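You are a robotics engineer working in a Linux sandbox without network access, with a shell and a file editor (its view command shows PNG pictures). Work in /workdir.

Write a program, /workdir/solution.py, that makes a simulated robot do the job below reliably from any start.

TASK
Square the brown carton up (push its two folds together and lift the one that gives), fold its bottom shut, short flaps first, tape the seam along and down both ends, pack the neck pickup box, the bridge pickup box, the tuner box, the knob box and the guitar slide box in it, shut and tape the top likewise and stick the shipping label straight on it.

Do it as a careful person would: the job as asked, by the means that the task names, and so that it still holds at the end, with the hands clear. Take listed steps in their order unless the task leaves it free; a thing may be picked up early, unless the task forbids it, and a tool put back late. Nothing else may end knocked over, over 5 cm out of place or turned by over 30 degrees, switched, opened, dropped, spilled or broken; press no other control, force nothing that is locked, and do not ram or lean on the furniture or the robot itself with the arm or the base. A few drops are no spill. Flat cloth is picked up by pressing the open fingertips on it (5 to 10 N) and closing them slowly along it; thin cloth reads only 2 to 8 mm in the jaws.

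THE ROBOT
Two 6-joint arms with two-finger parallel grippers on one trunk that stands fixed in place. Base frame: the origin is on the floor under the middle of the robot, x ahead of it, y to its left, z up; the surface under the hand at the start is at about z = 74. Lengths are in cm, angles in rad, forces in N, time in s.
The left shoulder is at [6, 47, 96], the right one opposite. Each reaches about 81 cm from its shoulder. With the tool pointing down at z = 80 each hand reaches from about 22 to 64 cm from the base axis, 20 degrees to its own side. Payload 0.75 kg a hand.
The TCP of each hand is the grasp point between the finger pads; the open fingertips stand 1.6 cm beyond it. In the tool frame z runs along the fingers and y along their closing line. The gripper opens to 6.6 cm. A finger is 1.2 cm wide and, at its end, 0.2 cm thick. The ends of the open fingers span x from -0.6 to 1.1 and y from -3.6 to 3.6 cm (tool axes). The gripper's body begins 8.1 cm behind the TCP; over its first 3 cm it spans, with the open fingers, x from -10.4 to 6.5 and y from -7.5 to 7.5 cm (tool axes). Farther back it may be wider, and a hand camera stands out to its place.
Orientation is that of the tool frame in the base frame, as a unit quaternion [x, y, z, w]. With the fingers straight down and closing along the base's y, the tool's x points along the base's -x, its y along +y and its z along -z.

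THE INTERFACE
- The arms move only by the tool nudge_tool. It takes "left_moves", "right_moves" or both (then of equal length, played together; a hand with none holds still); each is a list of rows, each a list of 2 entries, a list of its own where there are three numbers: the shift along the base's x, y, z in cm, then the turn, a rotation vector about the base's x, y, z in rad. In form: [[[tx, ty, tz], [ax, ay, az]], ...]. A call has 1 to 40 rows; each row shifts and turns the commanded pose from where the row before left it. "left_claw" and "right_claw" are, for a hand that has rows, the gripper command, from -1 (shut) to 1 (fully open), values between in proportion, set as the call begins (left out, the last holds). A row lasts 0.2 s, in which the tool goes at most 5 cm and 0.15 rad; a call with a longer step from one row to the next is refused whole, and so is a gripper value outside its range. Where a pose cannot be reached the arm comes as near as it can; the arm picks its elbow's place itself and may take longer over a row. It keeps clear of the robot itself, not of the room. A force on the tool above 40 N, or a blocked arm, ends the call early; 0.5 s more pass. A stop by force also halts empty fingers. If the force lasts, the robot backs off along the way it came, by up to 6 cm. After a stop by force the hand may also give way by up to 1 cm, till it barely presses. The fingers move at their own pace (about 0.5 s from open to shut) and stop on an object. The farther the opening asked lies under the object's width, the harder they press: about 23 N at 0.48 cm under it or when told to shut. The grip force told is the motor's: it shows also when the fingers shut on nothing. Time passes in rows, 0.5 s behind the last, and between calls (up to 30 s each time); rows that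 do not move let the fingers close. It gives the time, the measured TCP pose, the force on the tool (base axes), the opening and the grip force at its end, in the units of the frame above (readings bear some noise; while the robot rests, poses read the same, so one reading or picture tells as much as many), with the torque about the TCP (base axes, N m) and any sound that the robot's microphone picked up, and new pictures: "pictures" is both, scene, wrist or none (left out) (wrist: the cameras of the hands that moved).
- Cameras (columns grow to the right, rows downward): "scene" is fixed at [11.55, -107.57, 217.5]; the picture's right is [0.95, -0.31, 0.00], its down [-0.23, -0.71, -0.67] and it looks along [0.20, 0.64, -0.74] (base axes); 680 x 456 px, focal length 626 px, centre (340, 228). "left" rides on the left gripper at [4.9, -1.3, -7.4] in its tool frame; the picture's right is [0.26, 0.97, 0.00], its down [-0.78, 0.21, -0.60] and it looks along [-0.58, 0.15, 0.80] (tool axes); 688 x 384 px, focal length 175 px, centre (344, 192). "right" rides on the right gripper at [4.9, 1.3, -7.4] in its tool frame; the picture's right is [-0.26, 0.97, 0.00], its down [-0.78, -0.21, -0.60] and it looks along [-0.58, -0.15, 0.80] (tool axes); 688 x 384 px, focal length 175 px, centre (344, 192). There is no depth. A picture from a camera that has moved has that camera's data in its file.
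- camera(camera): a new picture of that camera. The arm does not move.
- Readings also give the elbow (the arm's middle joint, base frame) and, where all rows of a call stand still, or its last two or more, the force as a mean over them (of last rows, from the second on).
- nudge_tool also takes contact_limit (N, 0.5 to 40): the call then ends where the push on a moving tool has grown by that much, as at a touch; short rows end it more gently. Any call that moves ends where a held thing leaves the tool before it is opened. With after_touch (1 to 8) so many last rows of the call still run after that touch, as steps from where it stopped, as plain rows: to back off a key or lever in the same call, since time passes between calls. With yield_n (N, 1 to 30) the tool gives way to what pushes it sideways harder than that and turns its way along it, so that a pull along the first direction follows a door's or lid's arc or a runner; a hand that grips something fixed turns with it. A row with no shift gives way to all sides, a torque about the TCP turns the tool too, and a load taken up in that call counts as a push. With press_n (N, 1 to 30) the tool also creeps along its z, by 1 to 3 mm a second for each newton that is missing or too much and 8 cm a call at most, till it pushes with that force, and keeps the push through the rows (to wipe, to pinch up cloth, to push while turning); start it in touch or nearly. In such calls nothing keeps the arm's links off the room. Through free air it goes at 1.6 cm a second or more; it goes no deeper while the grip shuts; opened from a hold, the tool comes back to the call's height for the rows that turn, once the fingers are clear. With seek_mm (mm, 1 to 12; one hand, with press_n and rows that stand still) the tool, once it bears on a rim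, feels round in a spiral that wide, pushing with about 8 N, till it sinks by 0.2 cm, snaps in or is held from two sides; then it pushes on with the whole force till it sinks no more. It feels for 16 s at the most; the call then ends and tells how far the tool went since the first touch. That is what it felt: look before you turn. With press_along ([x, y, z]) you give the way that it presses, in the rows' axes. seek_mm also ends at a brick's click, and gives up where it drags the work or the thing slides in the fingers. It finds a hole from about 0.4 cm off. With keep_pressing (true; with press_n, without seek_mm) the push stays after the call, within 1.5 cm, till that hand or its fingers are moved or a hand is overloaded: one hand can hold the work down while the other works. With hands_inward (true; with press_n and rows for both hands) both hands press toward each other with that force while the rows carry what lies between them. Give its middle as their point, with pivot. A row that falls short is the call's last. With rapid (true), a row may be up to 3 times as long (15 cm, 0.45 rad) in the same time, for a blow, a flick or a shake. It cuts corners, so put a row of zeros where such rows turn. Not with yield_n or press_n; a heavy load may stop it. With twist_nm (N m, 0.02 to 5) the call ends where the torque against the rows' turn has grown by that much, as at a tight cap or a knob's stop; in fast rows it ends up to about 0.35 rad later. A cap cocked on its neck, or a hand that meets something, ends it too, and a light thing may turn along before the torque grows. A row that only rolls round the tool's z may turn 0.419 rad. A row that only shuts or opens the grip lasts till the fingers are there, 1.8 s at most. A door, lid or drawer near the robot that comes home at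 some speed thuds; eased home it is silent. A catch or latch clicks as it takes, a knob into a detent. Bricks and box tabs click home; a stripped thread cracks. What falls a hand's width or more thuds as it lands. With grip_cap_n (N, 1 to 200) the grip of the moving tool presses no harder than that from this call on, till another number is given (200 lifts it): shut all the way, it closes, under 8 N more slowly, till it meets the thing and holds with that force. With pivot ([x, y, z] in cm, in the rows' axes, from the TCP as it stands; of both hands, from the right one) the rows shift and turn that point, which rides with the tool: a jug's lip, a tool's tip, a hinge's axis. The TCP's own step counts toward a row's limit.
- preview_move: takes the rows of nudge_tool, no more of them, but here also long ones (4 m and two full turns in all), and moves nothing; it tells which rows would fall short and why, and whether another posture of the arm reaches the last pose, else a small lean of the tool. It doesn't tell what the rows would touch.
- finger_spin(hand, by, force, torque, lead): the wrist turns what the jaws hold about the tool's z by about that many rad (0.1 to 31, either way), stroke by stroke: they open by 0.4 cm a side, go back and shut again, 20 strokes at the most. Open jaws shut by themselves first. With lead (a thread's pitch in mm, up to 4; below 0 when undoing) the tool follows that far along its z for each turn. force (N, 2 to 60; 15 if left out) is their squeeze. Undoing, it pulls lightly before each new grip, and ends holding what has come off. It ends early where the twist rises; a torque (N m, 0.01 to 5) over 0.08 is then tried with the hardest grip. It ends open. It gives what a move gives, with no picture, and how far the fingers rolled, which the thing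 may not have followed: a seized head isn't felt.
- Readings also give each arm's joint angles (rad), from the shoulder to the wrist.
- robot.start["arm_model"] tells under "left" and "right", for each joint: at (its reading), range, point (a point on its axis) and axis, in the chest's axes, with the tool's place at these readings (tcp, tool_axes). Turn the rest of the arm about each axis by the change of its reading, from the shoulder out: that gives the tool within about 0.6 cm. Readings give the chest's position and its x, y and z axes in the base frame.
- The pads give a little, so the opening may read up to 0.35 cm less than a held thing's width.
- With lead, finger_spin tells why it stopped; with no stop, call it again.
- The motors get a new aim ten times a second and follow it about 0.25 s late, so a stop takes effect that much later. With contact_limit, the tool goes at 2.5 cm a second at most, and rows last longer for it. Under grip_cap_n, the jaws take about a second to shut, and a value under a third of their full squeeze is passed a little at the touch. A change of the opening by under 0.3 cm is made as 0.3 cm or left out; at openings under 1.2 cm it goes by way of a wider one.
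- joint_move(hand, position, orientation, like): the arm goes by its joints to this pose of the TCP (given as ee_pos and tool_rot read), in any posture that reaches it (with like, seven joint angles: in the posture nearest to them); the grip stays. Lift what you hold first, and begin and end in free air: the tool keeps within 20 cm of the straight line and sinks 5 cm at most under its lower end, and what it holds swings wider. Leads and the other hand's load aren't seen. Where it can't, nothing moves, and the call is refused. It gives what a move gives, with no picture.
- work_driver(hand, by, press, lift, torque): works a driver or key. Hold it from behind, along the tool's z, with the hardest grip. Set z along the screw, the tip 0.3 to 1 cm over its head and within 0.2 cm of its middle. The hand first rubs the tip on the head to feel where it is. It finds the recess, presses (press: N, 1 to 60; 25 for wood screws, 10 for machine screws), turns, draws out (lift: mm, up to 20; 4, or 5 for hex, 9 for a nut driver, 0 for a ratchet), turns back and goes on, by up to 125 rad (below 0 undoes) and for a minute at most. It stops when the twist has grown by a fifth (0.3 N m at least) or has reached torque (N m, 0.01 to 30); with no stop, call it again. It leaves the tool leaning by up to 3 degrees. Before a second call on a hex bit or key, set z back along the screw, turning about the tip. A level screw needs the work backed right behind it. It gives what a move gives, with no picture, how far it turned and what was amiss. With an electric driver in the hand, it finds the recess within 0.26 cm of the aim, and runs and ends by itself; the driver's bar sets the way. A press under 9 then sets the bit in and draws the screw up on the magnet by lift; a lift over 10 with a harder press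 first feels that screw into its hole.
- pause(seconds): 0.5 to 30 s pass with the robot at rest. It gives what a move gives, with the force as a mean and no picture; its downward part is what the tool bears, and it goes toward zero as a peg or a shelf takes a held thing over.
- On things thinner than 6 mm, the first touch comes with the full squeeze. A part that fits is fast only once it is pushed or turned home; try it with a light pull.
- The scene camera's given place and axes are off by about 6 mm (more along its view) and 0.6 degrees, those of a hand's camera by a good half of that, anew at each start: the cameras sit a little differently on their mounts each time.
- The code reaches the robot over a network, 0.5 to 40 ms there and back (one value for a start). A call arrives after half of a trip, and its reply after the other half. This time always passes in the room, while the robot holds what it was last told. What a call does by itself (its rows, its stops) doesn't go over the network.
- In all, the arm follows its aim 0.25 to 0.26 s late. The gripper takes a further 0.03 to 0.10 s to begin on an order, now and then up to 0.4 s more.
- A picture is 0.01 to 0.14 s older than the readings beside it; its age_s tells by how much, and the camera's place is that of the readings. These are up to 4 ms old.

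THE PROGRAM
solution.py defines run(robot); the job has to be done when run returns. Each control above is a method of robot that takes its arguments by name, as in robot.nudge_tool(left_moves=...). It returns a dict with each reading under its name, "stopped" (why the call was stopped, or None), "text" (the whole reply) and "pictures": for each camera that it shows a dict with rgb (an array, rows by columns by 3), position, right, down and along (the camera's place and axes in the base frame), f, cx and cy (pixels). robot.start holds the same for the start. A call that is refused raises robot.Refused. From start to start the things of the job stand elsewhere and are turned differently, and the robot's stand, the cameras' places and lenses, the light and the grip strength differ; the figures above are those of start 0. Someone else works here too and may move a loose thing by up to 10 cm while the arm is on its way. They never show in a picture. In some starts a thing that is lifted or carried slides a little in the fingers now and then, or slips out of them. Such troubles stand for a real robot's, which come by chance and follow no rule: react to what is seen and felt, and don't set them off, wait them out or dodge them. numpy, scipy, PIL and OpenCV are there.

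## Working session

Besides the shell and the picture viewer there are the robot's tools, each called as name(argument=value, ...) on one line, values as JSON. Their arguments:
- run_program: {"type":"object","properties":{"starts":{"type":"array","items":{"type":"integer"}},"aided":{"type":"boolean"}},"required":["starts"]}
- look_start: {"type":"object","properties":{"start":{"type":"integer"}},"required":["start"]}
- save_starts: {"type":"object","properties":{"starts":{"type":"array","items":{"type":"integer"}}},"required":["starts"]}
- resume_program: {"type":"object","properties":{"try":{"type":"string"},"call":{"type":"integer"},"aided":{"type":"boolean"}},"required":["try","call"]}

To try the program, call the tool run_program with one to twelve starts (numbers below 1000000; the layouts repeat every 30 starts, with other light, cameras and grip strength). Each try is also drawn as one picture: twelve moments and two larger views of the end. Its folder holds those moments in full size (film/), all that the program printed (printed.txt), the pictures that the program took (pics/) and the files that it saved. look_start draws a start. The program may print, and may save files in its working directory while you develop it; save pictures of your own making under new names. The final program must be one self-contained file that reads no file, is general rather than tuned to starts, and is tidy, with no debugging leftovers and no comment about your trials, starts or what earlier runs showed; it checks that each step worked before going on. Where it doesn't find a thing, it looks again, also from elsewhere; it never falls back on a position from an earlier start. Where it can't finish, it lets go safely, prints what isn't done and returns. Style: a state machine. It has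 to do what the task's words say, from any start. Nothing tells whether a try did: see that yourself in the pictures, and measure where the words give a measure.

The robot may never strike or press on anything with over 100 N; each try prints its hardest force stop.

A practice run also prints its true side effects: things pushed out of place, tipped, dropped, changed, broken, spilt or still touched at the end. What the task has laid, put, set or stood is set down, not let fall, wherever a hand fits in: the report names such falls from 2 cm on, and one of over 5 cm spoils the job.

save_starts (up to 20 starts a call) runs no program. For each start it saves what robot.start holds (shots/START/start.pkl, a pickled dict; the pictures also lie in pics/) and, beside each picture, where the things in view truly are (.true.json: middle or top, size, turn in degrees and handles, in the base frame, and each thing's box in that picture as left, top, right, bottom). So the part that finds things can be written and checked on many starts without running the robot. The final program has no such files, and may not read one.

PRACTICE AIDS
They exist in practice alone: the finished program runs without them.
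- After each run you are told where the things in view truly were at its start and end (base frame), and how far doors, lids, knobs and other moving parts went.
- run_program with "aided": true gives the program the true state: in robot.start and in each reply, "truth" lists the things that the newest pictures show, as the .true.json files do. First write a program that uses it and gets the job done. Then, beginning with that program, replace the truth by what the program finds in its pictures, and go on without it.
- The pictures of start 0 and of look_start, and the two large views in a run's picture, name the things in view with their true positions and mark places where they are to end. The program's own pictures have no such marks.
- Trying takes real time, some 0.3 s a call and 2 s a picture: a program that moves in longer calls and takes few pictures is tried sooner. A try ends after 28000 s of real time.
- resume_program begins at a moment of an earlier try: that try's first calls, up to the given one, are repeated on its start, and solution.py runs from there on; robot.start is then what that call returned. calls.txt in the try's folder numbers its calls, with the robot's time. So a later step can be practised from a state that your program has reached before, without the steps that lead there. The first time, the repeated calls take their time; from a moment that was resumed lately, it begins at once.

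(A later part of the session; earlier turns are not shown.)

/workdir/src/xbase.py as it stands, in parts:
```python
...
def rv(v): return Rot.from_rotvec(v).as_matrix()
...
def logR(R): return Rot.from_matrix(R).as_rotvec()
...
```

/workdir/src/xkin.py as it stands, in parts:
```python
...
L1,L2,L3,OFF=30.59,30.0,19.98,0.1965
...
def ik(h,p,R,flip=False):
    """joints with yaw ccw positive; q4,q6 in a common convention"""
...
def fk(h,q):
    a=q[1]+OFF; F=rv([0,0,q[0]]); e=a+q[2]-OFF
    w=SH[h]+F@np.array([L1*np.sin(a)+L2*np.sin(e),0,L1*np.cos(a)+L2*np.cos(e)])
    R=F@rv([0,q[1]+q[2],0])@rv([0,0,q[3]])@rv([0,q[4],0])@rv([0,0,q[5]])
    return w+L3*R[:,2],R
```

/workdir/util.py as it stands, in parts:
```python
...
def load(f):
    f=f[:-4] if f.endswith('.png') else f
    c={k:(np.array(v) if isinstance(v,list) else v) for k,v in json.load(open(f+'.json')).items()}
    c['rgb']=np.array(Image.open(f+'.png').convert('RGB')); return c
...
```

run_program(starts=[0,9,17])

```text
start 0: the program ran to its end; ended at 102 s after 65 calls; force stops 0; side effects: none; picture: runs/018_start0/film.png
truly, at the start (base frame, cm): neck pickup box middle [37.0, 30.8, 75.8], turned -94.0 degrees; brown carton inside top [44.1, 16.1, 82.3], turned -85.0 degrees; bridge pickup box middle [45.2, 35.9, 75.8], turned 108.0 degrees; tuner box middle [42.2, 47.8, 75.7], turned 68.0 degrees; knob box middle [52.7, 52.9, 75.3], turned -149.0 degrees; guitar slide box middle [56.1, -40.3, 75.5], turned -136.0 degrees; shipping label middle [62.1, 35.0, 81.5], turned -97.0 degrees; brown carton back bottom flap middle [40.8, -0.3, 75.1], turned to 0.0 degrees (shut 90.0, open 0.0); brown carton back wall middle [49.9, 0.5, 75.1], turned to 178.0 degrees (shut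 90.0, open 0.0); brown carton front bottom flap middle [39.5, 15.7, 74.2], turned to 0.0 degrees (shut 90.0, open 0.0); brown carton left bottom flap middle [39.6, 18.7, 74.8], turned to 0.0 degrees (shut 90.0, open 0.0); brown carton back top flap middle [59.0, 1.2, 75.1], turned to 0.0 degrees (shut 90.0, open 0.0); brown carton left wall middle [48.3, 19.4, 74.8], turned to 2.0 degrees (shut 90.0, open 0.0); red tape gun middle [50.7, -21.4, 76.9], turned 6.0 degrees; brown carton front top flap middle [57.7, 17.2, 74.2], turned to 0.0 degrees (shut 90.0, open 0.0); brown carton left top flap middle [57.0, 20.2, 74.8], turned to 0.0 degrees (shut 90.0, open 0.0)
truly, at the end (base frame, cm): neck pickup box middle [37.0, 30.8, 75.8], turned -94.0 degrees; brown carton inside top [44.1, 16.1, 82.3], turned -85.0 degrees; bridge pickup box middle [45.2, 35.9, 75.8], turned 108.0 degrees; tuner box middle [42.2, 47.8, 75.7], turned 68.0 degrees; knob box middle [52.7, 52.9, 75.3], turned -149.0 degrees; guitar slide box middle [56.1, -40.3, 75.5], turned -136.0 degrees; shipping label middle [62.1, 35.0, 81.5], turned -97.0 degrees; brown carton left bottom flap middle [39.6, 18.7, 74.8], turned to 0.0 degrees (shut 90.0, open 0.0); brown carton left wall middle [48.3, 19.4, 74.8], turned to 2.0 degrees (shut 90.0, open 0.0); red tape gun middle [50.7, -21.4, 76.9], turned 6.0 degrees; brown carton front bottom flap middle [39.5, 15.7, 74.2], turned to 0.0 degrees (shut 90.0, open 0.0); brown carton left top flap middle [57.0, 20.2, 74.8], turned to 0.0 degrees (shut 90.0, open 0.0); brown carton right bottom flap middle [41.4, -3.2, 74.5], turned to -0.0 degrees (shut 90.0, open 0.0); brown carton front top flap middle [57.7, 17.2, 74.2], turned to 0.0 degrees (shut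 90.0, open 0.0); brown carton back bottom flap middle [40.8, -0.3, 75.1], turned to 0.0 degrees (shut 90.0, open 0.0); brown carton right wall middle [50.2, -2.5, 74.5], turned to 2.0 degrees (shut 90.0, open 0.0)
truly, parts that move: brown carton back bottom flap turns from 90 (shut) to 0 (open) degrees: 0 at the start, 0 to 0 on the way, 0 at the end; brown carton back wall turns from 90 (shut) to 0 (open) degrees: 178 at the start, 178 to 178 on the way, 178 at the end; brown carton front bottom flap turns from 90 (shut) to 0 (open) degrees: 0 at the start, 0 to 0 on the way, 0 at the end; brown carton left bottom flap turns from 90 (shut) to 0 (open) degrees: 0 at the start, 0 to 0 on the way, 0 at the end; brown carton back top flap turns from 90 (shut) to 0 (open) degrees: 0 at the start, 0 to 0 on the way, 0 at the end; brown carton left wall turns from 90 (shut) to 0 (open) degrees: 2 at the start, 2 to 2 on the way, 2 at the end; brown carton front top flap turns from 90 (shut) to 0 (open) degrees: 0 at the start, 0 to 0 on the way, 0 at the end; brown carton left top flap turns from 90 (shut) to 0 (open) degrees: 0 at the start, 0 to 0 on the way, 0 at the end

start 9: the program ran to its end; ended at 105 s after 65 calls; force stops 0; side effects: none; picture: runs/018_start9/film.png
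truly, at the start (base frame, cm): brown carton middle [43.8, 14.0, 74.2], turned -90.0 degrees; neck pickup box middle [50.1, 52.0, 75.8], turned -2.0 degrees; brown carton inside top [39.3, 14.0, 82.3], turned -90.0 degrees; bridge pickup box middle [35.5, 34.9, 75.8], turned 162.0 degrees; tuner box middle [28.7, 44.9, 75.7], turned 91.0 degrees; knob box middle [61.7, 25.6, 75.3], turned -106.0 degrees; guitar slide box middle [45.7, -43.9, 75.5], turned 77.0 degrees; shipping label middle [54.3, 38.0, 81.5], turned -90.0 degrees; brown carton back bottom flap middle [34.7, -2.0, 75.1], turned to 0.0 degrees (shut 90.0, open 0.0); brown carton right bottom flap middle [35.1, -5.0, 74.5], turned to -0.0 degrees (shut 90.0, open 0.0); label feeder middle [56.9, 38.0, 77.7], turned -90.0 degrees; brown carton front bottom flap middle [34.7, 14.0, 74.2], turned to 0.0 degrees (shut 90.0, open 0.0); brown carton back wall middle [43.8, -2.0, 75.1], turned to 178.0 degrees (shut 90.0, open 0.0); brown carton left bottom flap middle [35.1, 17.0, 74.8], turned to 0.0 degrees (shut 90.0, open 0.0); brown carton right wall middle [43.8, -5.0, 74.5], turned to 2.0 degrees (shut 90.0, open 0.0); brown carton left wall middle [43.8, 17.0, 74.8], turned to 2.0 degrees (shut 90.0, open 0.0)
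truly, at the end (base frame, cm): brown carton middle [43.8, 14.0, 74.2], turned -90.0 degrees; neck pickup box middle [50.1, 52.0, 75.8], turned -2.0 degrees; brown carton inside top [39.3, 14.0, 82.3], turned -90.0 degrees; bridge pickup box middle [35.5, 34.9, 75.8], turned 162.0 degrees; tuner box middle [28.7, 44.9, 75.7], turned 91.0 degrees; knob box middle [61.7, 25.6, 75.3], turned -106.0 degrees; guitar slide box middle [45.7, -43.9, 75.5], turned 77.0 degrees; shipping label middle [54.3, 38.0, 81.5], turned -90.0 degrees; red tape gun middle [46.2, -24.3, 76.9], turned 5.0 degrees; brown carton left wall middle [43.8, 17.0, 74.8], turned to 2.0 degrees (shut 90.0, open 0.0); brown carton left bottom flap middle [35.1, 17.0, 74.8], turned to 0.0 degrees (shut 90.0, open 0.0); brown carton left top flap middle [52.5, 17.0, 74.8], turned to 0.0 degrees (shut 90.0, open 0.0); brown carton right bottom flap middle [35.1, -5.0, 74.5], turned to -0.0 degrees (shut 90.0, open 0.0); brown carton right wall middle [43.8, -5.0, 74.5], turned to 2.0 degrees (shut 90.0, open 0.0); brown carton front bottom flap middle [34.7, 14.0, 74.2], turned to 0.0 degrees (shut 90.0, open 0.0); brown carton front top flap middle [52.9, 14.0, 74.2], turned to 0.0 degrees (shut 90.0, open 0.0)
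truly, parts that move: brown carton back bottom flap turns from 90 (shut) to 0 (open) degrees: 0 at the start, 0 to 0 on the way, 0 at the end; brown carton right bottom flap turns from 90 (shut) to 0 (open) degrees: -0 at the start, -0 to -0 on the way, -0 at the end; brown carton front bottom flap turns from 90 (shut) to 0 (open) degrees: 0 at the start, 0 to 0 on the way, 0 at the end; brown carton back wall turns from 90 (shut) to 0 (open) degrees: 178 at the start, 178 to 178 on the way, 178 at the end; brown carton left bottom flap turns from 90 (shut) to 0 (open) degrees: 0 at the start, 0 to 0 on the way, 0 at the end; brown carton right wall turns from 90 (shut) to 0 (open) degrees: 2 at the start, 2 to 2 on the way, 2 at the end; brown carton left wall turns from 90 (shut) to 0 (open) degrees: 2 at the start, 2 to 2 on the way, 2 at the end; brown carton left top flap turns from 90 (shut) to 0 (open) degrees: 0 at the start, 0 to 0 on the way, 0 at the end

start 17: the program ran to its end; ended at 104 s after 65 calls; force stops 0; side effects: none; picture: runs/018_start17/film.png
truly, at the start (base frame, cm): neck pickup box middle [43.6, 42.7, 75.8], turned 17.0 degrees; brown carton inside top [44.3, 14.0, 82.3], turned -90.0 degrees; bridge pickup box middle [49.1, 30.2, 75.8], turned 143.0 degrees; tuner box middle [33.8, 45.6, 75.7], turned -81.0 degrees; knob box middle [57.1, 50.9, 75.3], turned 168.0 degrees; guitar slide box middle [45.1, -36.7, 75.5], turned -4.0 degrees; shipping label middle [59.3, 38.0, 81.5], turned -90.0 degrees; brown carton back bottom flap middle [39.7, -2.0, 75.1], turned to 0.0 degrees (shut 90.0, open 0.0); brown carton front bottom flap middle [39.7, 14.0, 74.2], turned to 0.0 degrees (shut 90.0, open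 0.0); brown carton left bottom flap middle [40.1, 17.0, 74.8], turned to 0.0 degrees (shut 90.0, open 0.0); brown carton back wall middle [48.8, -2.0, 75.1], turned to 178.0 degrees (shut 90.0, open 0.0); brown carton right wall middle [48.8, -5.0, 74.5], turned to 2.0 degrees (shut 90.0, open 0.0); brown carton left wall middle [48.8, 17.0, 74.8], turned to 2.0 degrees (shut 90.0, open 0.0); brown carton back top flap middle [57.9, -2.0, 75.1], turned to 0.0 degrees (shut 90.0, open 0.0); brown carton front top flap middle [57.9, 14.0, 74.2], turned to 0.0 degrees (shut 90.0, open 0.0); brown carton left top flap middle [57.5, 17.0, 74.8], turned to 0.0 degrees (shut 90.0, open 0.0)
truly, at the end (base frame, cm): neck pickup box middle [43.6, 42.7, 75.8], turned 17.0 degrees; brown carton inside top [44.3, 14.0, 82.3], turned -90.0 degrees; bridge pickup box middle [49.1, 30.2, 75.8], turned 143.0 degrees; tuner box middle [33.8, 45.6, 75.7], turned -81.0 degrees; knob box middle [57.1, 50.9, 75.3], turned 168.0 degrees; guitar slide box middle [45.1, -36.7, 75.5], turned -4.0 degrees; shipping label middle [59.3, 38.0, 81.5], turned -90.0 degrees; brown carton left bottom flap middle [40.1, 17.0, 74.8], turned to 0.0 degrees (shut 90.0, open 0.0); brown carton left wall middle [48.8, 17.0, 74.8], turned to 2.0 degrees (shut 90.0, open 0.0); red tape gun middle [51.2, -24.3, 76.9], turned 5.0 degrees; brown carton front bottom flap middle [39.7, 14.0, 74.2], turned to 0.0 degrees (shut 90.0, open 0.0); brown carton right bottom flap middle [40.1, -5.0, 74.5], turned to -0.0 degrees (shut 90.0, open 0.0); brown carton left top flap middle [57.5, 17.0, 74.8], turned to 0.0 degrees (shut 90.0, open 0.0); brown carton back bottom flap middle [39.7, -2.0, 75.1], turned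 to 0.0 degrees (shut 90.0, open 0.0); brown carton right wall middle [48.8, -5.0, 74.5], turned to 2.0 degrees (shut 90.0, open 0.0); brown carton back wall middle [48.8, -2.0, 75.1], turned to 178.0 degrees (shut 90.0, open 0.0)
truly, parts that move: brown carton back bottom flap turns from 90 (shut) to 0 (open) degrees: 0 at the start, 0 to 0 on the way, 0 at the end; brown carton front bottom flap turns from 90 (shut) to 0 (open) degrees: 0 at the start, 0 to 0 on the way, 0 at the end; brown carton left bottom flap turns from 90 (shut) to 0 (open) degrees: 0 at the start, 0 to 0 on the way, 0 at the end; brown carton back wall turns from 90 (shut) to 0 (open) degrees: 178 at the start, 178 to 178 on the way, 178 at the end; brown carton right wall turns from 90 (shut) to 0 (open) degrees: 2 at the start, 2 to 2 on the way, 2 at the end; brown carton left wall turns from 90 (shut) to 0 (open) degrees: 2 at the start, 2 to 2 on the way, 2 at the end; brown carton back top flap turns from 90 (shut) to 0 (open) degrees: 0 at the start, 0 to 0 on the way, 0 at the end; brown carton front top flap turns from 90 (shut) to 0 (open) degrees: 0 at the start, 0 to 0 on the way, 0 at the end
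```

```bash
cd /workdir; ls -dt runs/* | head -3
```

```text
runs/018_start17
runs/018_start9
runs/018_start0
```

```bash
cd /workdir; cat > c.py <<'E'
from util import *
import builtins,glob
pr=builtins.print
from PIL import Image,ImageDraw
im=Image.new('RGB',(1500,1000),'white'); D=ImageDraw.Draw(im)
data={}
for si,run in enumerate(['018_start0','018_start9','018_start17']):
    L=pickle.load(open(f'runs/{run}/calls.pkl','rb'))
    for hi,h in enumerate(('right','left')):
        rows=[];prev=None
        for c,o in L:
            qc=ik(h,*c[h]); p=np.array(o[h+'_ee_pos']); R=Rot.from_quat(o[h+'_tool_rot']).as_matrix(); q=ik(h,p,R)
            if prev is not None and q is not None and qc is not None: rows.append(np.r_[q,q-prev,q-qc,qc-pc])
            prev=q;pc=qc
        A=np.array(rows); data[run,h]=A
        ok=np.abs(A[:,12:18]).max(1)<.08
        A=A[ok]
        out=[]
        for j in range(6):
            q=A[:,:6]; dq=A[:,6+j]; e=A[:,12+j]
            m=np.abs(dq)>.01
            g2=np.sin(q[:,1]+OFF); g3=np.sin(q[:,1]+q[:,2])
            s=np.sign(dq)
            X=np.c_[np.ones(len(A)),-s] if j not in(1,2) else (np.c_[np.ones(len(A)),-s,g2,-s*g2] if j==1 else np.c_[np.ones(len(A)),-s])
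            w=np.linalg.lstsq(X[m],e[m],rcond=None)[0]; r=e[m]-X[m]@w
            out.append('%s~%.1f'%(np.round(1000*w).astype(int),1000*r.std()))
            x0=j*250+125;y0=(si*2+hi)*165+82
            D.line([x0-120,y0,x0+120,y0],fill='gray');D.line([x0,y0-80,x0,y0+80],fill='gray')
            for a,b_,g in zip(dq,e,g2):
                x=x0+np.clip(a*600,-120,120);y=y0-b_*2000; D.ellipse([x-2,y-2,x+2,y+2],fill=(int(np.clip(128+128*g,0,255)),0,int(np.clip(128-128*g,0,255))))
        pr(run,h,len(A),' '.join(out))
im.save('pics/v.png')
E
python3 c.py
```

```text
018_start0 right 64 [-7  1]~3.8 [-16   9  25  10]~6.3 [9 8]~8.7 [26  5]~15.5 [3 3]~8.2 [-21   2]~15.9
018_start0 left 63 [-8  2]~6.9 [-11   8  25  10]~7.5 [15  9]~7.3 [10  4]~10.5 [-6  4]~8.0 [-15   2]~14.0
018_start9 right 64 [-11   1]~4.4 [-13   9  23  10]~5.6 [4 7]~7.2 [32  5]~16.8 [8 3]~7.1 [-27   2]~16.8
018_start9 left 64 [-10   3]~10.5 [-9  7 24 10]~5.8 [10  9]~6.4 [14  3]~11.8 [-4  4]~8.2 [-20   3]~15.9
018_start17 right 64 [-7  1]~3.8 [-12  10  23  10]~6.2 [2 8]~9.3 [32  5]~18.4 [9 3]~7.5 [-23   4]~18.4
018_start17 left 63 [-7  3]~6.2 [-8  7 26  7]~6.2 [12  8]~6.3 [10  4]~9.8 [-4  3]~7.5 [-15   0]~13.4
```

View /workdir/pics/v.png

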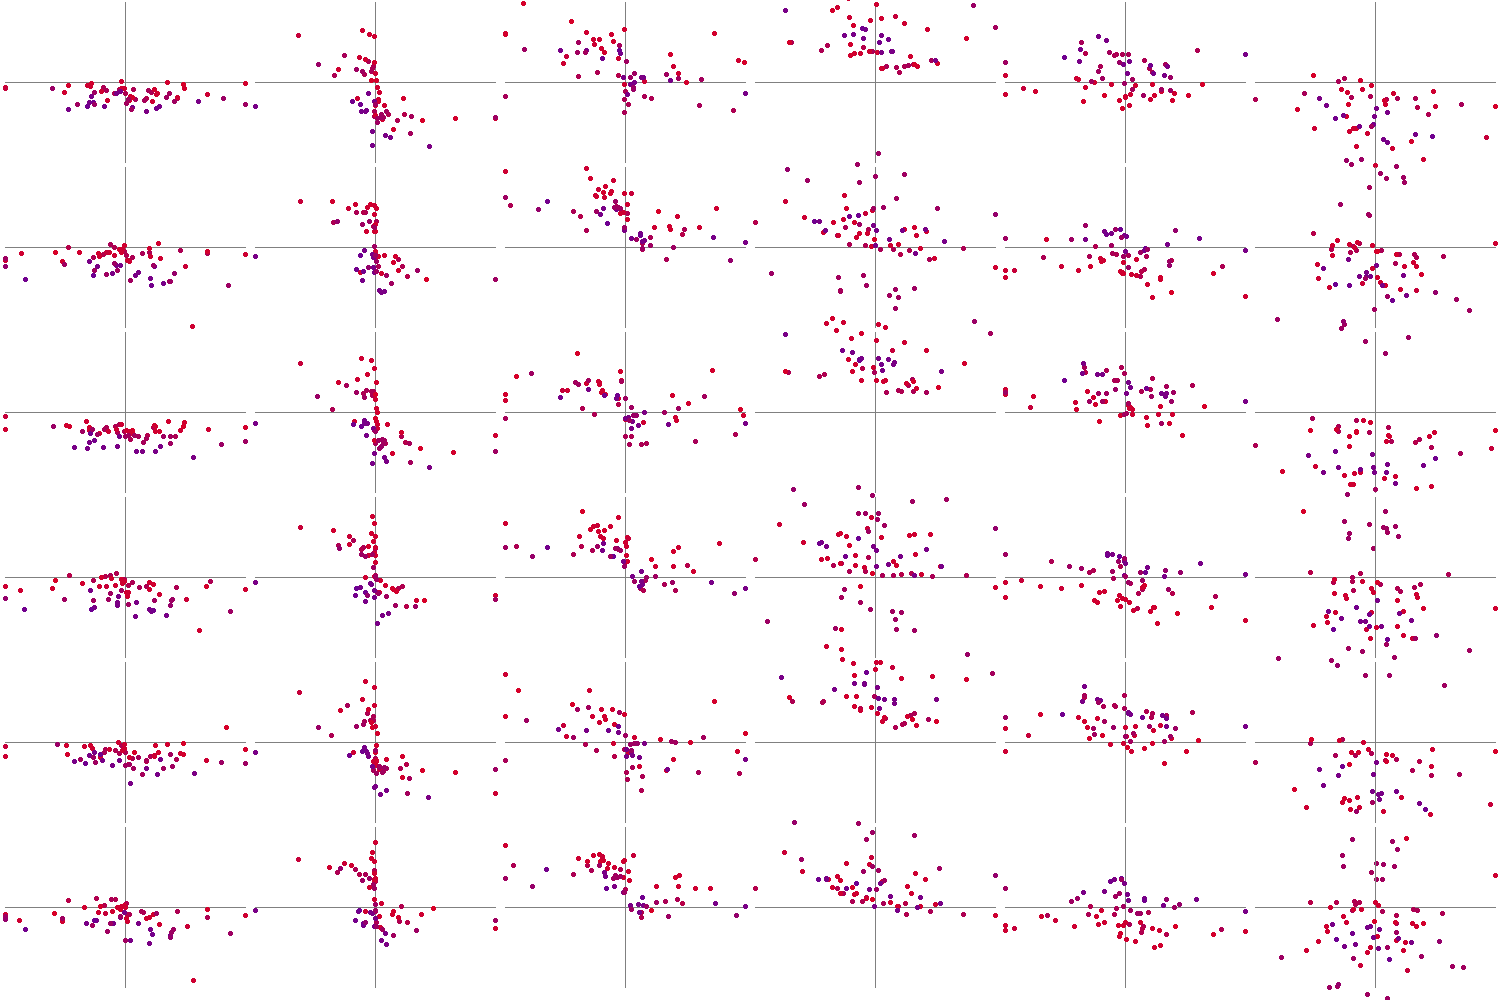

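```bash
cd /workdir; cat >> src/xkin.py <<'E'
def jac(h,q):
    p,R=fk(h,q); J=np.zeros((6,6))
    for i in range(6):
        d=np.zeros(6); d[i]=1e-5; p2,R2=fk(h,q+d); J[:3,i]=(p2-p)/1e-3; J[3:,i]=logR(R2@R.T)/1e-5
    return J
E
cat > c.py <<'E'
from util import *
import builtins,glob
from scipy.optimize import least_squares
pr=builtins.print
from PIL import Image,ImageDraw
im=Image.new('RGB',(1500,1000),'white'); D=ImageDraw.Draw(im)
for si,run in enumerate(['018_start0','018_start9','018_start17']):
    L=pickle.load(open(f'runs/{run}/calls.pkl','rb'))
    for hi,h in enumerate(('right','left')):
        Q=[];TA=[];CM=[]
        for c,o in L:
            p=np.array(o[h+'_ee_pos']); R=Rot.from_quat(o[h+'_tool_rot']).as_matrix(); q=ik(h,p,R)
            if q is None or ik(h,*c[h]) is None: continue
            Q.append(q);TA.append(jac(h,q).T@np.r_[o[h+'_wrist_force'],o[h+'_ft_torque']]);CM.append(c[h])
        Q=np.array(Q);TA=np.array(TA)
        def E(x): return Q-np.array([ik(h,p+x[:3],R@rv(x[3:6])) for p,R in CM])
        r=least_squares(lambda x:(E(x)-TA*x[6:]/1000).ravel()*1000,np.r_[np.zeros(6),np.ones(6)*10],loss='soft_l1')
        e=E(r.x); res=e-TA*r.x[6:]/1000
        pr(run,h,'off',r.x[:3],np.degrees(r.x[3:6]),'Kp',1000/r.x[6:],'res',1000*np.median(np.abs(res),0))
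        dq=np.diff(Q,axis=0); e=e[1:];q=Q[1:]; out=[]
        g2=np.sin(q[:,1]+OFF); g3=np.sin(q[:,1]+q[:,2])
        for j in range(6):
            m=np.abs(dq[:,j])>.01; s=np.sign(dq[:,j])
            X=np.c_[np.ones(len(e)),-s] if j!=1 else np.c_[np.ones(len(e)),-s,g2,-s*g2]
            w=np.linalg.lstsq(X[m],e[m,j],rcond=None)[0]; rr=e[m,j]-X[m]@w
            out.append('%s~%.1f'%(np.round(1000*w).astype(int),1000*rr.std()))
            x0=j*250+125;y0=(si*2+hi)*165+82
            D.line([x0-120,y0,x0+120,y0],fill='gray');D.line([x0,y0-80,x0,y0+80],fill='gray')
            for a,b_,g in zip(dq[:,j],e[:,j],g2):
                x=x0+np.clip(a*600,-120,120);y=y0-b_*2000; D.ellipse([x-2,y-2,x+2,y+2],fill=(int(np.clip(255*g,0,255)),0,int(np.clip(255-255*g,0,255))))
        pr('    ',' '.join(out))
im.save('pics/v.png')
E
python3 c.py
```

```text
018_start0 right off [-0.14 -0.01  0.47] [-1.01 -0.04  0.12] Kp [  476.42   183.96   254.97    36.88 -1033.2    -76.56] res [2.   6.87 5.22 4.01 4.2  5.28]
     [1 1]~3.0 [-1  9 21  9]~5.4 [4 7]~6.5 [0 4]~6.2 [3 3]~5.2 [1 3]~6.5
018_start0 left off [-0.3  -0.18  0.02] [-0.16 -0.28  0.22] Kp [  81.93  139.8   307.22   53.98 9993.64 -504.1 ] res [3.62 7.57 3.12 4.62 3.98 3.88]
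     [-1  4]~13.3 [-3  9 29  8]~7.3 [2 8]~5.0 [-2  4]~5.9 [1 4]~5.6 [0 2]~9.4Traceback (most recent call last):
  File "/workdir/c.py", line 17, in <module>
    r=least_squares(lambda x:(E(x)-TA*x[6:]/1000).ravel()*1000,np.r_[np.zeros(6),np.ones(6)*10],loss='soft_l1')
    return func(*args, **kwargs)
    result = trf(vector_fun.fun, vector_fun.jac, x0, f0, J0, lb, ub, ftol, xtol,
                 gtol, max_nfev, x_scale, loss_function, tr_solver,
                 tr_options.copy(), verbose, callback=callback_wrapped)
    return trf_no_bounds(
        fun, jac, x0, f0, J0, ftol, xtol, gtol, max_nfev, x_scale,
        loss_function, tr_solver, tr_options, verbose, callback=callback)
    f_new = fun(x_new)
    self._update_fun()
    ~~~~~~~~~~~~~~~~^^
    self.f = self.fun_wrapped(xp_copy(self.x))
             ~~~~~~~~~~~~~~~~^^^^^^^^^^^^^^^^^
    return np.atleast_1d(self.fun(x))
                         ~~~~~~~~^^^
    return self.f(x, *self.args, **self.kwargs)
           ~~~~~~^^^^^^^^^^^^^^^^^^^^^^^^^^^^^^
  File "/workdir/c.py", line 17, in <lambda>
    r=least_squares(lambda x:(E(x)-TA*x[6:]/1000).ravel()*1000,np.r_[np.zeros(6),np.ones(6)*10],loss='soft_l1')
                              ~^^^
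  File "/workdir/c.py", line 16, in E
    def E(x): return Q-np.array([ik(h,p+x[:3],R@rv(x[3:6])) for p,R in CM])
                       ~~~~~~~~^^^^^^^^^^^^^^^^^^^^^^^^^^^^^^^^^^^^^^^^^^^^
ValueError: setting an array element with a sequence. The requested array has an inhomogeneous shape after 1 dimensions. The detected shape was (65,) + inhomogeneous part.
```

```bash
cd /workdir; cat > c.py <<'E'
from util import *
import builtins,glob
pr=builtins.print
L=pickle.load(open(f'runs/018_start0/calls.pkl','rb'));h='right';prev=None
for c,o in L[:32]:
    p=np.array(o[h+'_ee_pos']); R=Rot.from_quat(o[h+'_tool_rot']).as_matrix(); q=ik(h,p,R);qc=ik(h,*c[h])
    qr=np.delete(o[h+'_joint angles'],2)
    ta=jac(h,q).T@np.r_[o[h+'_wrist_force'],o[h+'_ft_torque']]
    if prev is not None: pr(np.round(1000*(q-prev)).astype(int),np.round(1000*(qr-qc)).astype(int),np.round(1000*(qr-q)).astype(int),ta.round(1),(p-c[h][0]).round(1))
    prev=q
E
python3 c.py
```

```text
[ 15  -1   6  50  32 -51] [ -4 -14 -12   9  11   0] [-1  1 -1  1  0 -2] [ 0.3 -0.9 -1.5  0.1 -0.7 -0. ] [0.1 0.  0.9]
[-36  -4 -46 -89 -14  67] [ -2   8   4  17  14 -10] [ 0  1  0  1  0 -2] [-0.   1.9  0.9  0.1 -0.2  0. ] [-0.4  0.  -0.5]
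[ 44  -2  -1  64 -18 -40] [-5  8 -8  8 13 -7] [0 0 1 0 0 1] [-0.2  0.5 -2.3 -0.1 -1.7 -0. ] [ 0.  -0.  -0.1]
[-10  -7  33  20 -41  37] [ -5   6 -10   9  11  -9] [-1  1 -3  1  3 -1] [-0.2  0.1 -2.9 -0.1 -2.  -0. ] [ 0.  0. -0.]
[-31 -11  -1  -4   6 -60] [ -5  12 -15  15  15  -2] [-1  2  0  0  2 -2] [ 0.3  0.4 -2.3  0.3 -2.   0. ] [0.1 0.2 0. ]
[-18  37   0 -80  41  89] [ -6 -18  -5  17   8 -16] [ 0  1  0 -1  1  0] [ 0.3 -0.7  0.2  0.3  0.3  0. ] [-0.1  0.1  0.9]
[ 88 -18  43  36  -5  -8] [-8  3 -8  7 13 -8] [ 0 -1  0  0 -1 -1] [-0.   0.2 -2.8 -0.1 -1.9  0. ] [ 0.1 -0.2  0.1]
[  0  23 -78  42  45  19] [ -6 -15   0   5   7  -7] [ 0  1 -3  1  3  1] [ 0.3  0.4  2.7 -0.   1.6 -0. ] [-0.1 -0.2  0.6]
[ 36  50 -11 -19 -65  70] [ -9 -15   4  18  14 -16] [ 0  1  1  1  0 -3] [ 0.   0.6  2.9  0.1  1.9 -0. ] [-0.3 -0.2  0.6]
[  -9  -67  181 -140  121 -255] [ -4   4 -16  20  17 -10] [ 1  0 -2  1  1 -1] [ 0.3  0.5 -2.7  0.1 -2.3  0. ] [-0.   0.2  0.3]
[  39  -50 -235   56  -73  144] [ -5  15  -9  10  22 -11] [ 0  2 -2  1  3  0] [-0.   1.7  1.1 -0.1  0.  -0. ] [-0.1 -0.1 -0.4]
[  17   -1  124   94   68 -117] [ -7 -16 -13  10  10  -5] [ 2  1 -1 -1  1  1] [-0.1 -1.  -1.4 -0.1 -0.6  0. ] [ 0.1 -0.   1. ]
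[-655  338 -338  -25 -247  100] [ -2 -17  22  14  -4 -13] [ 1  2 -2  0  2  0] [-0.   0.9  3.2  0.   2.3  0. ] [-0.5  0.2  0.2]
[-58   4 -53  11 -22  31] [-2 -3 22  8 -2 -7] [ 0  0  1  1 -1 -1] [-0.2  1.4  2.  -0.2  1.1 -0.1] [-0.5  0.1 -0.6]
[ 54  30  76 -34  -9  16] [ -5 -22  10  14  -6 -10] [ 0  2 -3  0  3 -1] [-0.2 -1.5 -1.3  0.  -0.3  0. ] [-0.1 -0.   0.8]
[49  0  0 72 79 -6] [-3 -8 24 10 -8 -5] [ 0  2 -2  2  1 -4] [-0.   1.6  2.3 -0.2  1.  -0. ] [-0.5 -0.  -0.3]
[-55   1 -19 -40 -77 -25] [ -1 -16  20  15   1  -2] [-1  1  0  1  0 -2] [0.2 1.2 3.3 0.1 2.2 0. ] [-0.5  0.3  0.2]
[ 70   0 -35 -41  49 -46] [ 0 11 12 20 -5 -5] [ 0  1 -3  2  1  0] [0.1 2.2 1.8 0.1 0.4 0. ] [-0.2  0.4 -1. ]
[-101  -16  -22   58  -67   18] [ -5  12  22  13  -1 -12] [ 0  1 -2  0  2 -1] [ 0.2  1.6  0.5 -0.  -0.2 -0. ] [-0.5 -0.  -1.4]
[ -6 -25  81  -9  43 -20] [ 0 12  6 15 -7 -5] [ 0  0 -1  0  1 -2] [-0.  -0.3 -3.6  0.1 -2.8  0. ] [ 0.   0.3 -0.8]
[ -2  12 -63  12   1  98] [ -4 -17  24   7  -6  -4] [ 0  1 -1  0  1  1] [-0.4  1.2  3.5 -0.3  2.3 -0. ] [-0.5  0.   0.2]
[  98   80  -89   65  -34 -103] [ -1 -18  29   8  -5   4] [ 0  2 -1 -1  1  0] [ 0.   0.3  3.2 -0.2  2.6 -0. ] [-0.5  0.1  0.1]
[   8   -6  200 -143  130  -45] [-10   2  10  22  -1 -12] [-1  1  0  3  1 -1] [ 0.2 -0.5 -3.2  0.1 -2.4  0. ] [-0.3 -0.  -0.3]
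[  12    1 -169  104   -4  226] [ -7 -10  37  11 -11 -14] [ 0  2 -2  2  2 -2] [ 0.2  1.2  1.7 -0.1  0.9 -0. ] [-0.7 -0.2 -0.6]
[  52  -61  189    5 -150  -56] [-6  6 11 15 -3 -4] [0 0 0 0 2 0] [-0.7 -0.3 -3.8 -0.2 -2.6 -0. ] [-0.2 -0.1 -0.6]
[ 138  -29  -50  -43 -572 -100] [ -7  -7  16  33   4 -25] [-1  1 -2  1  1 -1] [-0.4 -0.   2.3 -0.1  1.6  0. ] [-0.4 -0.1 -0.3]
[ -6   7 -43  49   7  29] [ -3  -7  19  32 -11 -37] [ 0  2 -2  3  1 -4] [ 0.1  0.4  3.  -0.1  1.7 -0.1] [-0.3  0.1 -0.2]
[  9  16  88 -62 -50 -43] [ -7 -11   3  37   1 -24] [ 0  1 -2  0  1  1] [-0.6 -1.7 -1.1  0.  -0.3  0.1] [-0.1 -0.1  0.6]
[-38   6 -40  10  82 -36] [ -4  -8  16  32  -7 -27] [ 0  1 -1  0 -1 -3] [0.1 0.6 2.4 0.1 1.4 0.1] [-0.3  0.  -0. ]
[ 88 -20 -11 -45 -81  81] [ -8  27  10  45   3 -41] [ 0  2 -2  3  1 -2] [-0.5  3.4  1.8  0.   0.6  0.1] [-0.1 -0.1 -2.2]
[-29   7  -1   3   0 -31] [-11  -3  -2  41  -7 -36] [-1  2 -1  2  0 -3] [-0.3 -1.8 -1.2  0.  -0.4  0.1] [ 0.1 -0.1  0.5]
```

```bash
cd /workdir; cat > c.py <<'E'
from util import *
import builtins,glob
pr=builtins.print
Xs={1:[],2:[]};Ys={1:[],2:[]};k=0
for run in ['018_start0','018_start9','018_start17']:
    L=pickle.load(open(f'runs/{run}/calls.pkl','rb'))
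    for h in ('right','left'):
        prev=None
        for c,o in L:
            p=np.array(o[h+'_ee_pos']); R=Rot.from_quat(o[h+'_tool_rot']).as_matrix(); q=ik(h,p,R);qc=ik(h,*c[h])
            if q is None or qc is None or np.abs(q-qc).max()>.08: prev=None; continue
            if prev is not None:
                # direction at the end of the path
                pb=c[h][0]+.25*(pc[0]-c[h][0]); Rb=rv(.25*logR(pc[1]@c[h][1].T))@c[h][1]; qb=ik(h,pb,Rb)
                Ji=np.linalg.inv(jac(h,q))
                a=np.sin(q[1]+OFF); b=np.sin(q[1]+q[2]); t=R[:2,2]@[np.cos(q[0]),np.sin(q[0])]
                for j in (1,2):
                    s=np.sign(q[j]-prev[j])
                    if abs(q[j]-prev[j])>.008 and qb is not None and np.sign(qc[j]-qb[j])==s:
                        nu=np.zeros((6,6)); nu[k]=Ji[j]*[.01,.01,.01,.02,.02,.02]
                        Xs[j].append(np.r_[1,a,b,t,-s,-s*a,-s*b,-s*t,nu.ravel()]);Ys[j].append(q[j]-qc[j])
            prev=q;pc=c[h]
        k+=1
n1,n2=len(Xs[1]),len(Xs[2]);X1,X2=np.array(Xs[1]),np.array(Xs[2])
A=np.block([[X1[:,:8],np.zeros((n1,8)),X1[:,8:]],[np.zeros((n2,8)),X2[:,:8],X2[:,8:]]]);y=np.r_[Ys[1],Ys[2]]
reg=np.diag(np.r_[np.ones(16)*.15,np.ones(36)*.01])
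w=np.linalg.lstsq(np.vstack([A,reg]),np.r_[y,np.zeros(52)],rcond=None)[0];r=y-A@w
pr(n1,n2,(1000*w[:16]).reshape(2,8).round(1),r[:n1].std(),r[n1:].std());pr(w[16:].reshape(6,6))
E
python3 c.py
```

```text
222 317 [[-32.   23.2  27.5   6.8   8.2  10.7   0.1   1.9]
 [ 44.    5.  -28.5   3.7   4.9   1.5   3.3  -1. ]] 0.0028766167690027484 0.004537204197765191
[[ 0.06  0.36  0.82  0.07 -0.64 -0.57]
 [-0.17 -0.26  0.33  0.26  0.11 -0.11]
 [ 0.08  0.27  0.82  0.24 -0.35 -0.62]
 [-0.12 -0.3   0.4   0.24  0.16  0.21]
 [ 0.09  0.37  0.83  0.11 -0.37 -0.45]
 [-0.13 -0.25  0.25  0.25  0.31  0.32]]
```

```bash
cd /workdir; cat > src/core.py <<'E'
import numpy as np
import cv2
from scipy.optimize import least_squares
from scipy.spatial.transform import Rotation

HANDS = ('left', 'right')
UP = np.array([0., 0., 1.])
TABLE = 74.0


# ---------------------------------------------------------------- geometry

def rot(v):
    return Rotation.from_rotvec(v).as_matrix()


def rotvec(R):
    return Rotation.from_matrix(R).as_rotvec()


def Rx(deg):
    return rot([np.radians(deg), 0, 0])


def Ry(deg):
    return rot([0, np.radians(deg), 0])


def Rz(deg):
    return rot([0, 0, np.radians(deg)])


def vec(*a):
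    return np.array(a, float)


def unit(v):
    return np.asarray(v, float) / np.linalg.norm(v)


def heading(v):
    return np.degrees(np.arctan2(v[1], v[0]))


def wrap(deg, period=360):
    return (deg + period / 2) % period - period / 2


class Pose:
    """A rigid frame: a point p and the axes R."""

    def __init__(self, p=(0, 0, 0), R=np.eye(3)):
        self.p, self.R = np.array(p, float), np.array(R, float)

    def __matmul__(self, other):
        return Pose(self.p + self.R @ other.p, self.R @ other.R)

    def __call__(self, *x):
        return np.asarray(x[0] if len(x) == 1 else x, float) @ self.R.T + self.p

    def __add__(self, shift):
        return Pose(self.p + shift, self.R)

    def inv(self):
        return Pose(-self.R.T @ self.p, self.R.T)

    def local(self, x):
        return (np.asarray(x, float) - self.p) @ self.R

    def toward(self, other, t):
        return Pose(self.p + t * (other.p - self.p), rot(t * rotvec(other.R @ self.R.T)) @ self.R)

    def gap(self, other):
        """Distance in cm and angle in rad to another pose."""
        return np.linalg.norm(other.p - self.p), np.linalg.norm(rotvec(other.R @ self.R.T))

    @property
    def yaw(self):
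        return heading(self.R[:, 0])


def tool(azimuth, tilt, roll=0):
    """Tool axes: fingers `tilt` degrees off straight down, towards `azimuth`."""
    return Rz(azimuth) @ Ry(-tilt) @ np.diag([-1., 1., -1.]) @ Rz(roll)


TIP = vec(0.25, 0, 1.6)


def place(point, R, part=TIP):
    """The tool pose that brings `part` (tool frame) to `point`."""
    return Pose(np.asarray(point, float) - R @ np.asarray(part, float), R)


# ---------------------------------------------------------------- the arms

class Arm:
    """Kinematics of one arm, and the play that friction leaves in its joints."""
    UPPER, FORE, HAND, BEND = 30.59, 30.0, 19.98, 0.1965
    LOW = vec(-3.054, -1.815, 0.035, -3.054, -1.83, -3.054)
    HIGH = vec(3.054, 1.2217, 3.106, 3.054, 2.199, 3.054)

    def __init__(self, name):
        self.name = name
        self.shoulder = vec(6, 47 if name == 'left' else -47, 96)
        self.signs = vec(-1, 1, 1, -1, 1, -1) if name == 'left' else np.ones(6)
        self.q = self.sent = self.pose = self.goal = None

    def read(self, reply):
        self.pose = Pose(reply[self.name + '_ee_pos'],
                         Rotation.from_quat(reply[self.name + '_tool_rot']).as_matrix())
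        told = np.delete(reply[self.name + '_joint angles'], 2) * self.signs
        q = self.joints(self.pose, told)
        self.q = told if q is None else q
        self.width = reply[self.name + '_grip_width']
        self.force = np.array(reply[self.name + '_wrist_force'])

    def forward(self, q):
        a, b, base = q[1] + self.BEND, q[1] + q[2], rot([0, 0, q[0]])
        wrist = self.shoulder + base @ (self.UPPER * vec(np.sin(a), 0, np.cos(a))
                                        + self.FORE * vec(np.sin(b), 0, np.cos(b)))
        R = base @ rot([0, b, 0]) @ rot([0, 0, q[3]]) @ rot([0, q[4], 0]) @ rot([0, 0, q[5]])
        return Pose(wrist + self.HAND * R[:, 2], R)

    def joints(self, pose, near=None):
        """Joint angles for a pose (the wrist posture closest to `near`), or None."""
        w = pose.p - self.HAND * pose.R[:, 2] - self.shoulder
        c = (w @ w - self.UPPER ** 2 - self.FORE ** 2) / (2 * self.UPPER * self.FORE)
        if abs(c) > 1:
            return None
        yaw, e = np.arctan2(w[1], w[0]), np.arccos(c)
        a = np.arctan2(np.hypot(w[0], w[1]), w[2]) - np.arctan2(self.FORE * np.sin(e), self.UPPER + self.FORE * c)
        M = (rot([0, 0, yaw]) @ rot([0, a + e, 0])).T @ pose.R
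        q = vec(yaw, a - self.BEND, e + self.BEND, np.arctan2(M[1, 2], M[0, 2]),
                np.arccos(np.clip(M[2, 2], -1, 1)), np.arctan2(M[2, 1], -M[2, 0]))
        if near is None:
            return q
        flipped = q * [1, 1, 1, 1, -1, 1] + [0, 0, 0, np.pi, 0, np.pi]
        both = [near + wrap(x - near, 2 * np.pi) for x in (q, flipped)]
        return min(both, key=lambda x: np.abs(x - near).sum())

    def margin(self, pose):
        """How far (rad) the nearest joint is from its limit; negative out of reach."""
        q = self.joints(pose)
        if q is None:
            return -1.
        return min((q - self.LOW).min(), (self.HIGH - q).min(), q[2] - self.BEND - 0.25)

    def play(self, q):
        """Per joint: the sag under gravity and half the width of the friction band."""
        a = np.sin(q[1] + self.BEND)
        return vec(0, 22 * a - 6, 4, 0, 2, 0) * 1e-3, vec(3, 8 + 11 * abs(a), 8.5, 3.5, 3.5, 3) * 1e-3

    def rows(self, poses):
        """Rows that lead the tool through `poses`, each joint led past its friction."""
        sag, band = self.play(self.q)
        q = anchor = self.joints(self.goal, self.q)
        side = np.clip((self.sent + sag - q) / band, -1, 1)
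        last, rows = self.forward(self.sent), []
        for pose in poses:
            q = self.joints(pose, q)
            if q is None:
                raise Failed('the %s hand cannot reach %s' % (self.name, pose.p.round()))
            moved = np.abs(q - anchor) > 0.002
            side = np.where(moved, np.sign(q - anchor), side)
            anchor = np.where(moved, q, anchor)
            sag, band = self.play(q)
            self.sent = q - sag + side * band
            aim = self.forward(self.sent)
            rows.append([(aim.p - last.p).tolist(), rotvec(aim.R @ last.R.T).tolist()])
            last = aim
        self.goal, self.side = poses[-1], side
        return rows

    def relearn(self, before):
        """After a free move: explain the pose reached by the friction band alone."""
        sag, band = self.play(self.q)
        slid = (self.q - before) * self.side > 0.004
        inside = np.clip((self.sent + sag - self.q) / band, -0.8, 0.8)
        self.sent = self.q - sag + band * np.where(slid, self.side, inside)
        self.goal = self.pose

    def reset(self):
        self.sent, self.goal, self.side = self.q.copy(), self.pose, np.zeros(6)


class Failed(Exception):
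    """A step did not work."""


class Body:
    """Both arms, moved by target poses."""
    STILL = [[0, 0, 0], [0, 0, 0]]

    def __init__(self, robot):
        self.robot = robot
        self.arm = {h: Arm(h) for h in HANDS}
        self.left, self.right = self.arm['left'], self.arm['right']
        self.take(robot.start)
        for arm in self.arm.values():
            arm.reset()

    def take(self, reply):
        self.reply = reply
        for arm in self.arm.values():
            arm.read(reply)
        return reply

    def nudge(self, **args):
        return self.take(self.robot.nudge_tool(**args))

    def move(self, left=None, right=None, step=2.5, turn=0.11, free=True, wait=0, **args):
        """Goes through a pose or a list of poses per hand; False if it was stopped.

        With `free` false the hand may bear on something, and what it falls short is kept as a push.
        """
        paths = {h: p if isinstance(p, list) else [p] for h, p in zip(HANDS, (left, right)) if p is not None}
        legs = max(map(len, paths.values()))
        paths = {h: [self.arm[h].goal] + p + p[-1:] * (legs - len(p)) for h, p in paths.items()}
        dense = {h: [] for h in paths}
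        for i in range(legs):
            gaps = [p[i].gap(p[i + 1]) for p in paths.values()]
            n = int(np.ceil(max(max(d / step, a / turn, 1e-6) for d, a in gaps)))
            for h, p in paths.items():
                dense[h] += [p[i].toward(p[i + 1], (k + 1) / n) for k in range(n)]
        for h in dense:
            dense[h] += dense[h][-1:] * wait
        total = len(dense[h])
        for i in range(0, total, 40):
            before = {h: self.arm[h].q for h in dense}
            self.nudge(**{h + '_moves': self.arm[h].rows(p[i:i + 40]) for h, p in dense.items()}, **args)
            if self.reply['stopped'] or 'out of reach' in self.reply['text']:
                for h in dense:
                    self.arm[h].reset()
                return False
        if free:
            for h in dense:
                self.arm[h].relearn(before[h])
        return True

    def reach(self, left=None, right=None, tolerance=0.2, tries=3, **args):
        """A free move, corrected until the hands are within `tolerance` of their last poses."""
        done = self.move(left, right, **args)
        ends = {h: p[-1] if isinstance(p, list) else p for h, p in zip(HANDS, (left, right)) if p is not None}
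        for _ in range(tries):
            off = {h: p for h, p in ends.items() if np.any(np.array(self.arm[h].pose.gap(p)) > [tolerance, 0.025])}
            if not done or not off:
                break
            done = self.move(**off)
        return done

    def grip(self, wait=4, **claws):
        """Sets the openings (cm; 0 shuts) of the named hands, which stay where they are."""
        args = {k: claws.pop(k) for k in list(claws) if k not in HANDS}
        for h, width in claws.items():
            args[h + '_claw'] = claw(width)
            args[h + '_moves'] = [self.STILL] * wait
        self.nudge(**args)

    def press(self, hand, force, along=-UP, rows=3, keep=False):
        """Creeps along a direction until the hand pushes with `force`."""
        arm = self.arm[hand]
        before = arm.q
        extra = {'keep_pressing': True} if keep else {}
        self.nudge(**{hand + '_moves': [self.STILL] * rows}, press_n=force, press_along=list(map(float, along)), **extra)
        sag, band = arm.play(arm.q)
        arm.side = np.sign(arm.q - before)
        arm.sent, arm.goal = arm.q - sag + band * arm.side, arm.pose


def claw(width):
    return float(np.clip(width / 3.3 - 1, -1, 1))
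E
cat > src/dev.py <<'E'

import builtins,pickle,json
np.set_printoptions(precision=2, suppress=True, linewidth=170)
_LOG=open('log.txt','w')
def print(*a): builtins.print(*a,file=_LOG); _LOG.flush()
_take=Body.take
TRUTH={}
def take(s,o):
    _take(s,o)
    for t in o.get('truth',[]) or []: TRUTH[t['name']]=t
    if o.get('stopped'): print('STOP',o['stopped'][:90])
    extra=[l for l in o.get('text','').split('\n') if l and not l.startswith(('left_','right_','time_s','chest','left joints','right joints','truth','stopped','picture'))]
    if extra and o is not s.robot.start: print('  TXT',str(extra)[:400])
    return o
Body.take=take
def sh(b,h,tag='',part=TIP,F=None):
    a=b.arm[h]; p=a.pose(part)
    print(tag,h[0],'tip',(p if F is None else F.local(p)).round(2),'F',a.force.round(),'w',a.width)
def cart(b,tag=''):
    T={t['name']:t for t in b.reply['truth']}
    s=' '.join(''.join(w[0] for w in n.split()[2:])+'=%.0f'%t['now'] for n,t in sorted(T.items()) if 'now' in t)
    c=T.get('brown carton'); i=T.get('brown carton inside')
    print(tag,'t',b.reply['time_s'],s,(c['centre'],c['yaw'],c['tilt']) if c else '', (i['top'],i['yaw']) if i else '')
def look(b,*cams):
    for c in cams:
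        o=b.robot.camera(camera=c)
        for t in o.get('truth',[]) or []: TRUTH[t['name']]=t
    return o
E
cat > mk.sh <<'E'
#!/bin/bash
cd /workdir; cat src/core.py src/dev.py "$@" > solution.py; python3 -m py_compile solution.py
E
cat > src/e7.py <<'E'
def run(robot):
    b=Body(robot)
    P=Pose((48.6,16.4,74),Rz(-85)); U,V=P.R[:,0],P.R[:,1]
    F=vec(.25,-3.3,1.6)
    RL=tool(0,45,90); RR=tool(75,20,100)
    b.move(left=place(P(2,-15.5,8),RL),right=place(P(30,-3,9),RR,F),left_claw=-1,right_claw=1,pictures='scene')
    sh(b,'left',F=P); sh(b,'right',part=F,F=P)
    b.move(left=place(P(2,-15.5,2),RL),right=place(P(30,-3,2),RR,F))
    sh(b,'left',F=P); sh(b,'right',part=F,F=P)
    b.press('left',3); sh(b,'left','touch',F=P); zl=b.left.pose(TIP)[2]-74
    b.press('right',3); sh(b,'right','touch',F,P); zr=b.right.pose(F)[2]-74
    for i in range(3):
        b.move(left=place(P(2,-15,zl+.6),RL),right=place(P(29,-3,zr+.2),RR,F)); sh(b,'left',F=P); sh(b,'right',part=F,F=P)
    b.move(left=place(P(2,-11.8,zl+.6),RL),step=.5); sh(b,'left',F=P); cart(b)
    b.press('left',10,keep=True); sh(b,'left','pin',F=P); cart(b)
    P=P+V*1.
    b.move(right=place(P(26,-2,zr+.2),RR,F),step=.5,free=False); sh(b,'right',part=F,F=P); cart(b)
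    for a in (8,15,25,40,55,70,85,95):
        t=np.radians(a); r=15.2; d=min(2.,a/12); RR=tool(75-a*.2,20+min(25,a*.7),100)
        b.move(right=place(P(11+r*np.cos(t)-.5,-2,zr+.5+r*np.sin(t)),RR,F-[0,0,d]),step=.7,free=False,pictures='scene' if a in(40,95) else 'none'); sh(b,'right',part=F,F=P); cart(b,a)
    b.move(right=b.right.goal,wait=10,free=False); cart(b)
    for i in range(4):
        b.move(right=b.right.goal+U*2.5); cart(b)
    b.move(right=b.right.goal,wait=15,pictures='scene'); cart(b)
E
./mk.sh src/e7.py
```

```text
(no output)
```

run_program(starts=[0], aided=true)

```text
start 0: the program ran to its end; ended at 36 s after 24 calls; force stops 0; side effects: ship carton left bottom is still touched; picture: runs/019_start0/film.png
truly, at the start (base frame, cm): neck pickup box middle [37.0, 30.8, 75.8], turned -94.0 degrees; brown carton inside top [44.1, 16.1, 82.3], turned -85.0 degrees; bridge pickup box middle [45.2, 35.9, 75.8], turned 108.0 degrees; tuner box middle [42.2, 47.8, 75.7], turned 68.0 degrees; knob box middle [52.7, 52.9, 75.3], turned -149.0 degrees; guitar slide box middle [56.1, -40.3, 75.5], turned -136.0 degrees; shipping label middle [62.1, 35.0, 81.5], turned -97.0 degrees; brown carton back bottom flap middle [40.8, -0.3, 75.1], turned to 0.0 degrees (shut 90.0, open 0.0); brown carton back wall middle [49.9, 0.5, 75.1], turned to 178.0 degrees (shut 90.0, open 0.0); brown carton front bottom flap middle [39.5, 15.7, 74.2], turned to 0.0 degrees (shut 90.0, open 0.0); brown carton left bottom flap middle [39.6, 18.7, 74.8], turned to 0.0 degrees (shut 90.0, open 0.0); brown carton back top flap middle [59.0, 1.2, 75.1], turned to 0.0 degrees (shut 90.0, open 0.0); brown carton left wall middle [48.3, 19.4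, 74.8], turned to 2.0 degrees (shut 90.0, open 0.0); red tape gun middle [50.7, -21.4, 76.9], turned 6.0 degrees; brown carton front top flap middle [57.7, 17.2, 74.2], turned to 0.0 degrees (shut 90.0, open 0.0); brown carton left top flap middle [57.0, 20.2, 74.8], turned to 0.0 degrees (shut 90.0, open 0.0)
truly, at the end (base frame, cm): neck pickup box middle [37.0, 30.8, 75.8], turned -94.0 degrees; brown carton inside top [44.2, 16.0, 82.3], turned -85.0 degrees; bridge pickup box middle [45.2, 35.9, 75.8], turned 108.0 degrees; tuner box middle [42.2, 47.8, 75.7], turned 68.0 degrees; knob box middle [52.7, 52.9, 75.3], turned -149.0 degrees; guitar slide box middle [56.1, -40.3, 75.5], turned -136.0 degrees; shipping label middle [62.1, 35.0, 81.5], turned -97.0 degrees; brown carton front bottom flap middle [39.6, 15.6, 74.2], turned to -0.1 degrees (shut 90.0, open 0.0); brown carton left bottom flap middle [39.7, 18.6, 74.8], turned to 0.5 degrees (shut 90.0, open 0.0); brown carton left wall middle [48.4, 19.4, 74.8], turned to 2.0 degrees (shut 90.0, open 0.0); brown carton back bottom flap middle [40.9, -0.3, 75.1], turned to 0.0 degrees (shut 90.0, open 0.0); brown carton back wall middle [50.0, 0.4, 75.1], turned to 178.0 degrees (shut 90.0, open 0.0); brown carton back top flap middle [59.1, 1.2, 75.1], turned to 0.0 degrees (shut 90.0, open 0.0); brown carton front top flap middle [57.8, 17.1, 74.2], turned to 0.0 degrees (shut 90.0, open 0.0); brown carton left top flap middle [57.1, 20.1, 74.8], turned to 0.0 degrees (shut 90.0, open 0.0); red tape gun middle [50.7, -21.4, 76.9], turned 6.0 degrees
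truly, parts that move: brown carton back bottom flap turns from 90 (shut) to 0 (open) degrees: 0 at the start, 0 to 0 on the way, 0 at the end; brown carton back wall turns from 90 (shut) to 0 (open) degrees: 178 at the start, 178 to 178 on the way, 178 at the end; brown carton front bottom flap turns from 90 (shut) to 0 (open) degrees: 0 at the start, -0.1 to 0 on the way, -0.1 at the end; brown carton left bottom flap turns from 90 (shut) to 0 (open) degrees: 0 at the start, 0 to 0.5 on the way, 0.5 at the end; brown carton back top flap turns from 90 (shut) to 0 (open) degrees: 0 at the start, 0 to 0 on the way, 0 at the end; brown carton left wall turns from 90 (shut) to 0 (open) degrees: 2 at the start, 2 to 2 on the way, 2 at the end; brown carton front top flap turns from 90 (shut) to 0 (open) degrees: 0 at the start, 0 to 0 on the way, 0 at the end; brown carton left top flap turns from 90 (shut) to 0 (open) degrees: 0 at the start, 0 to 0 on the way, 0 at the end
```

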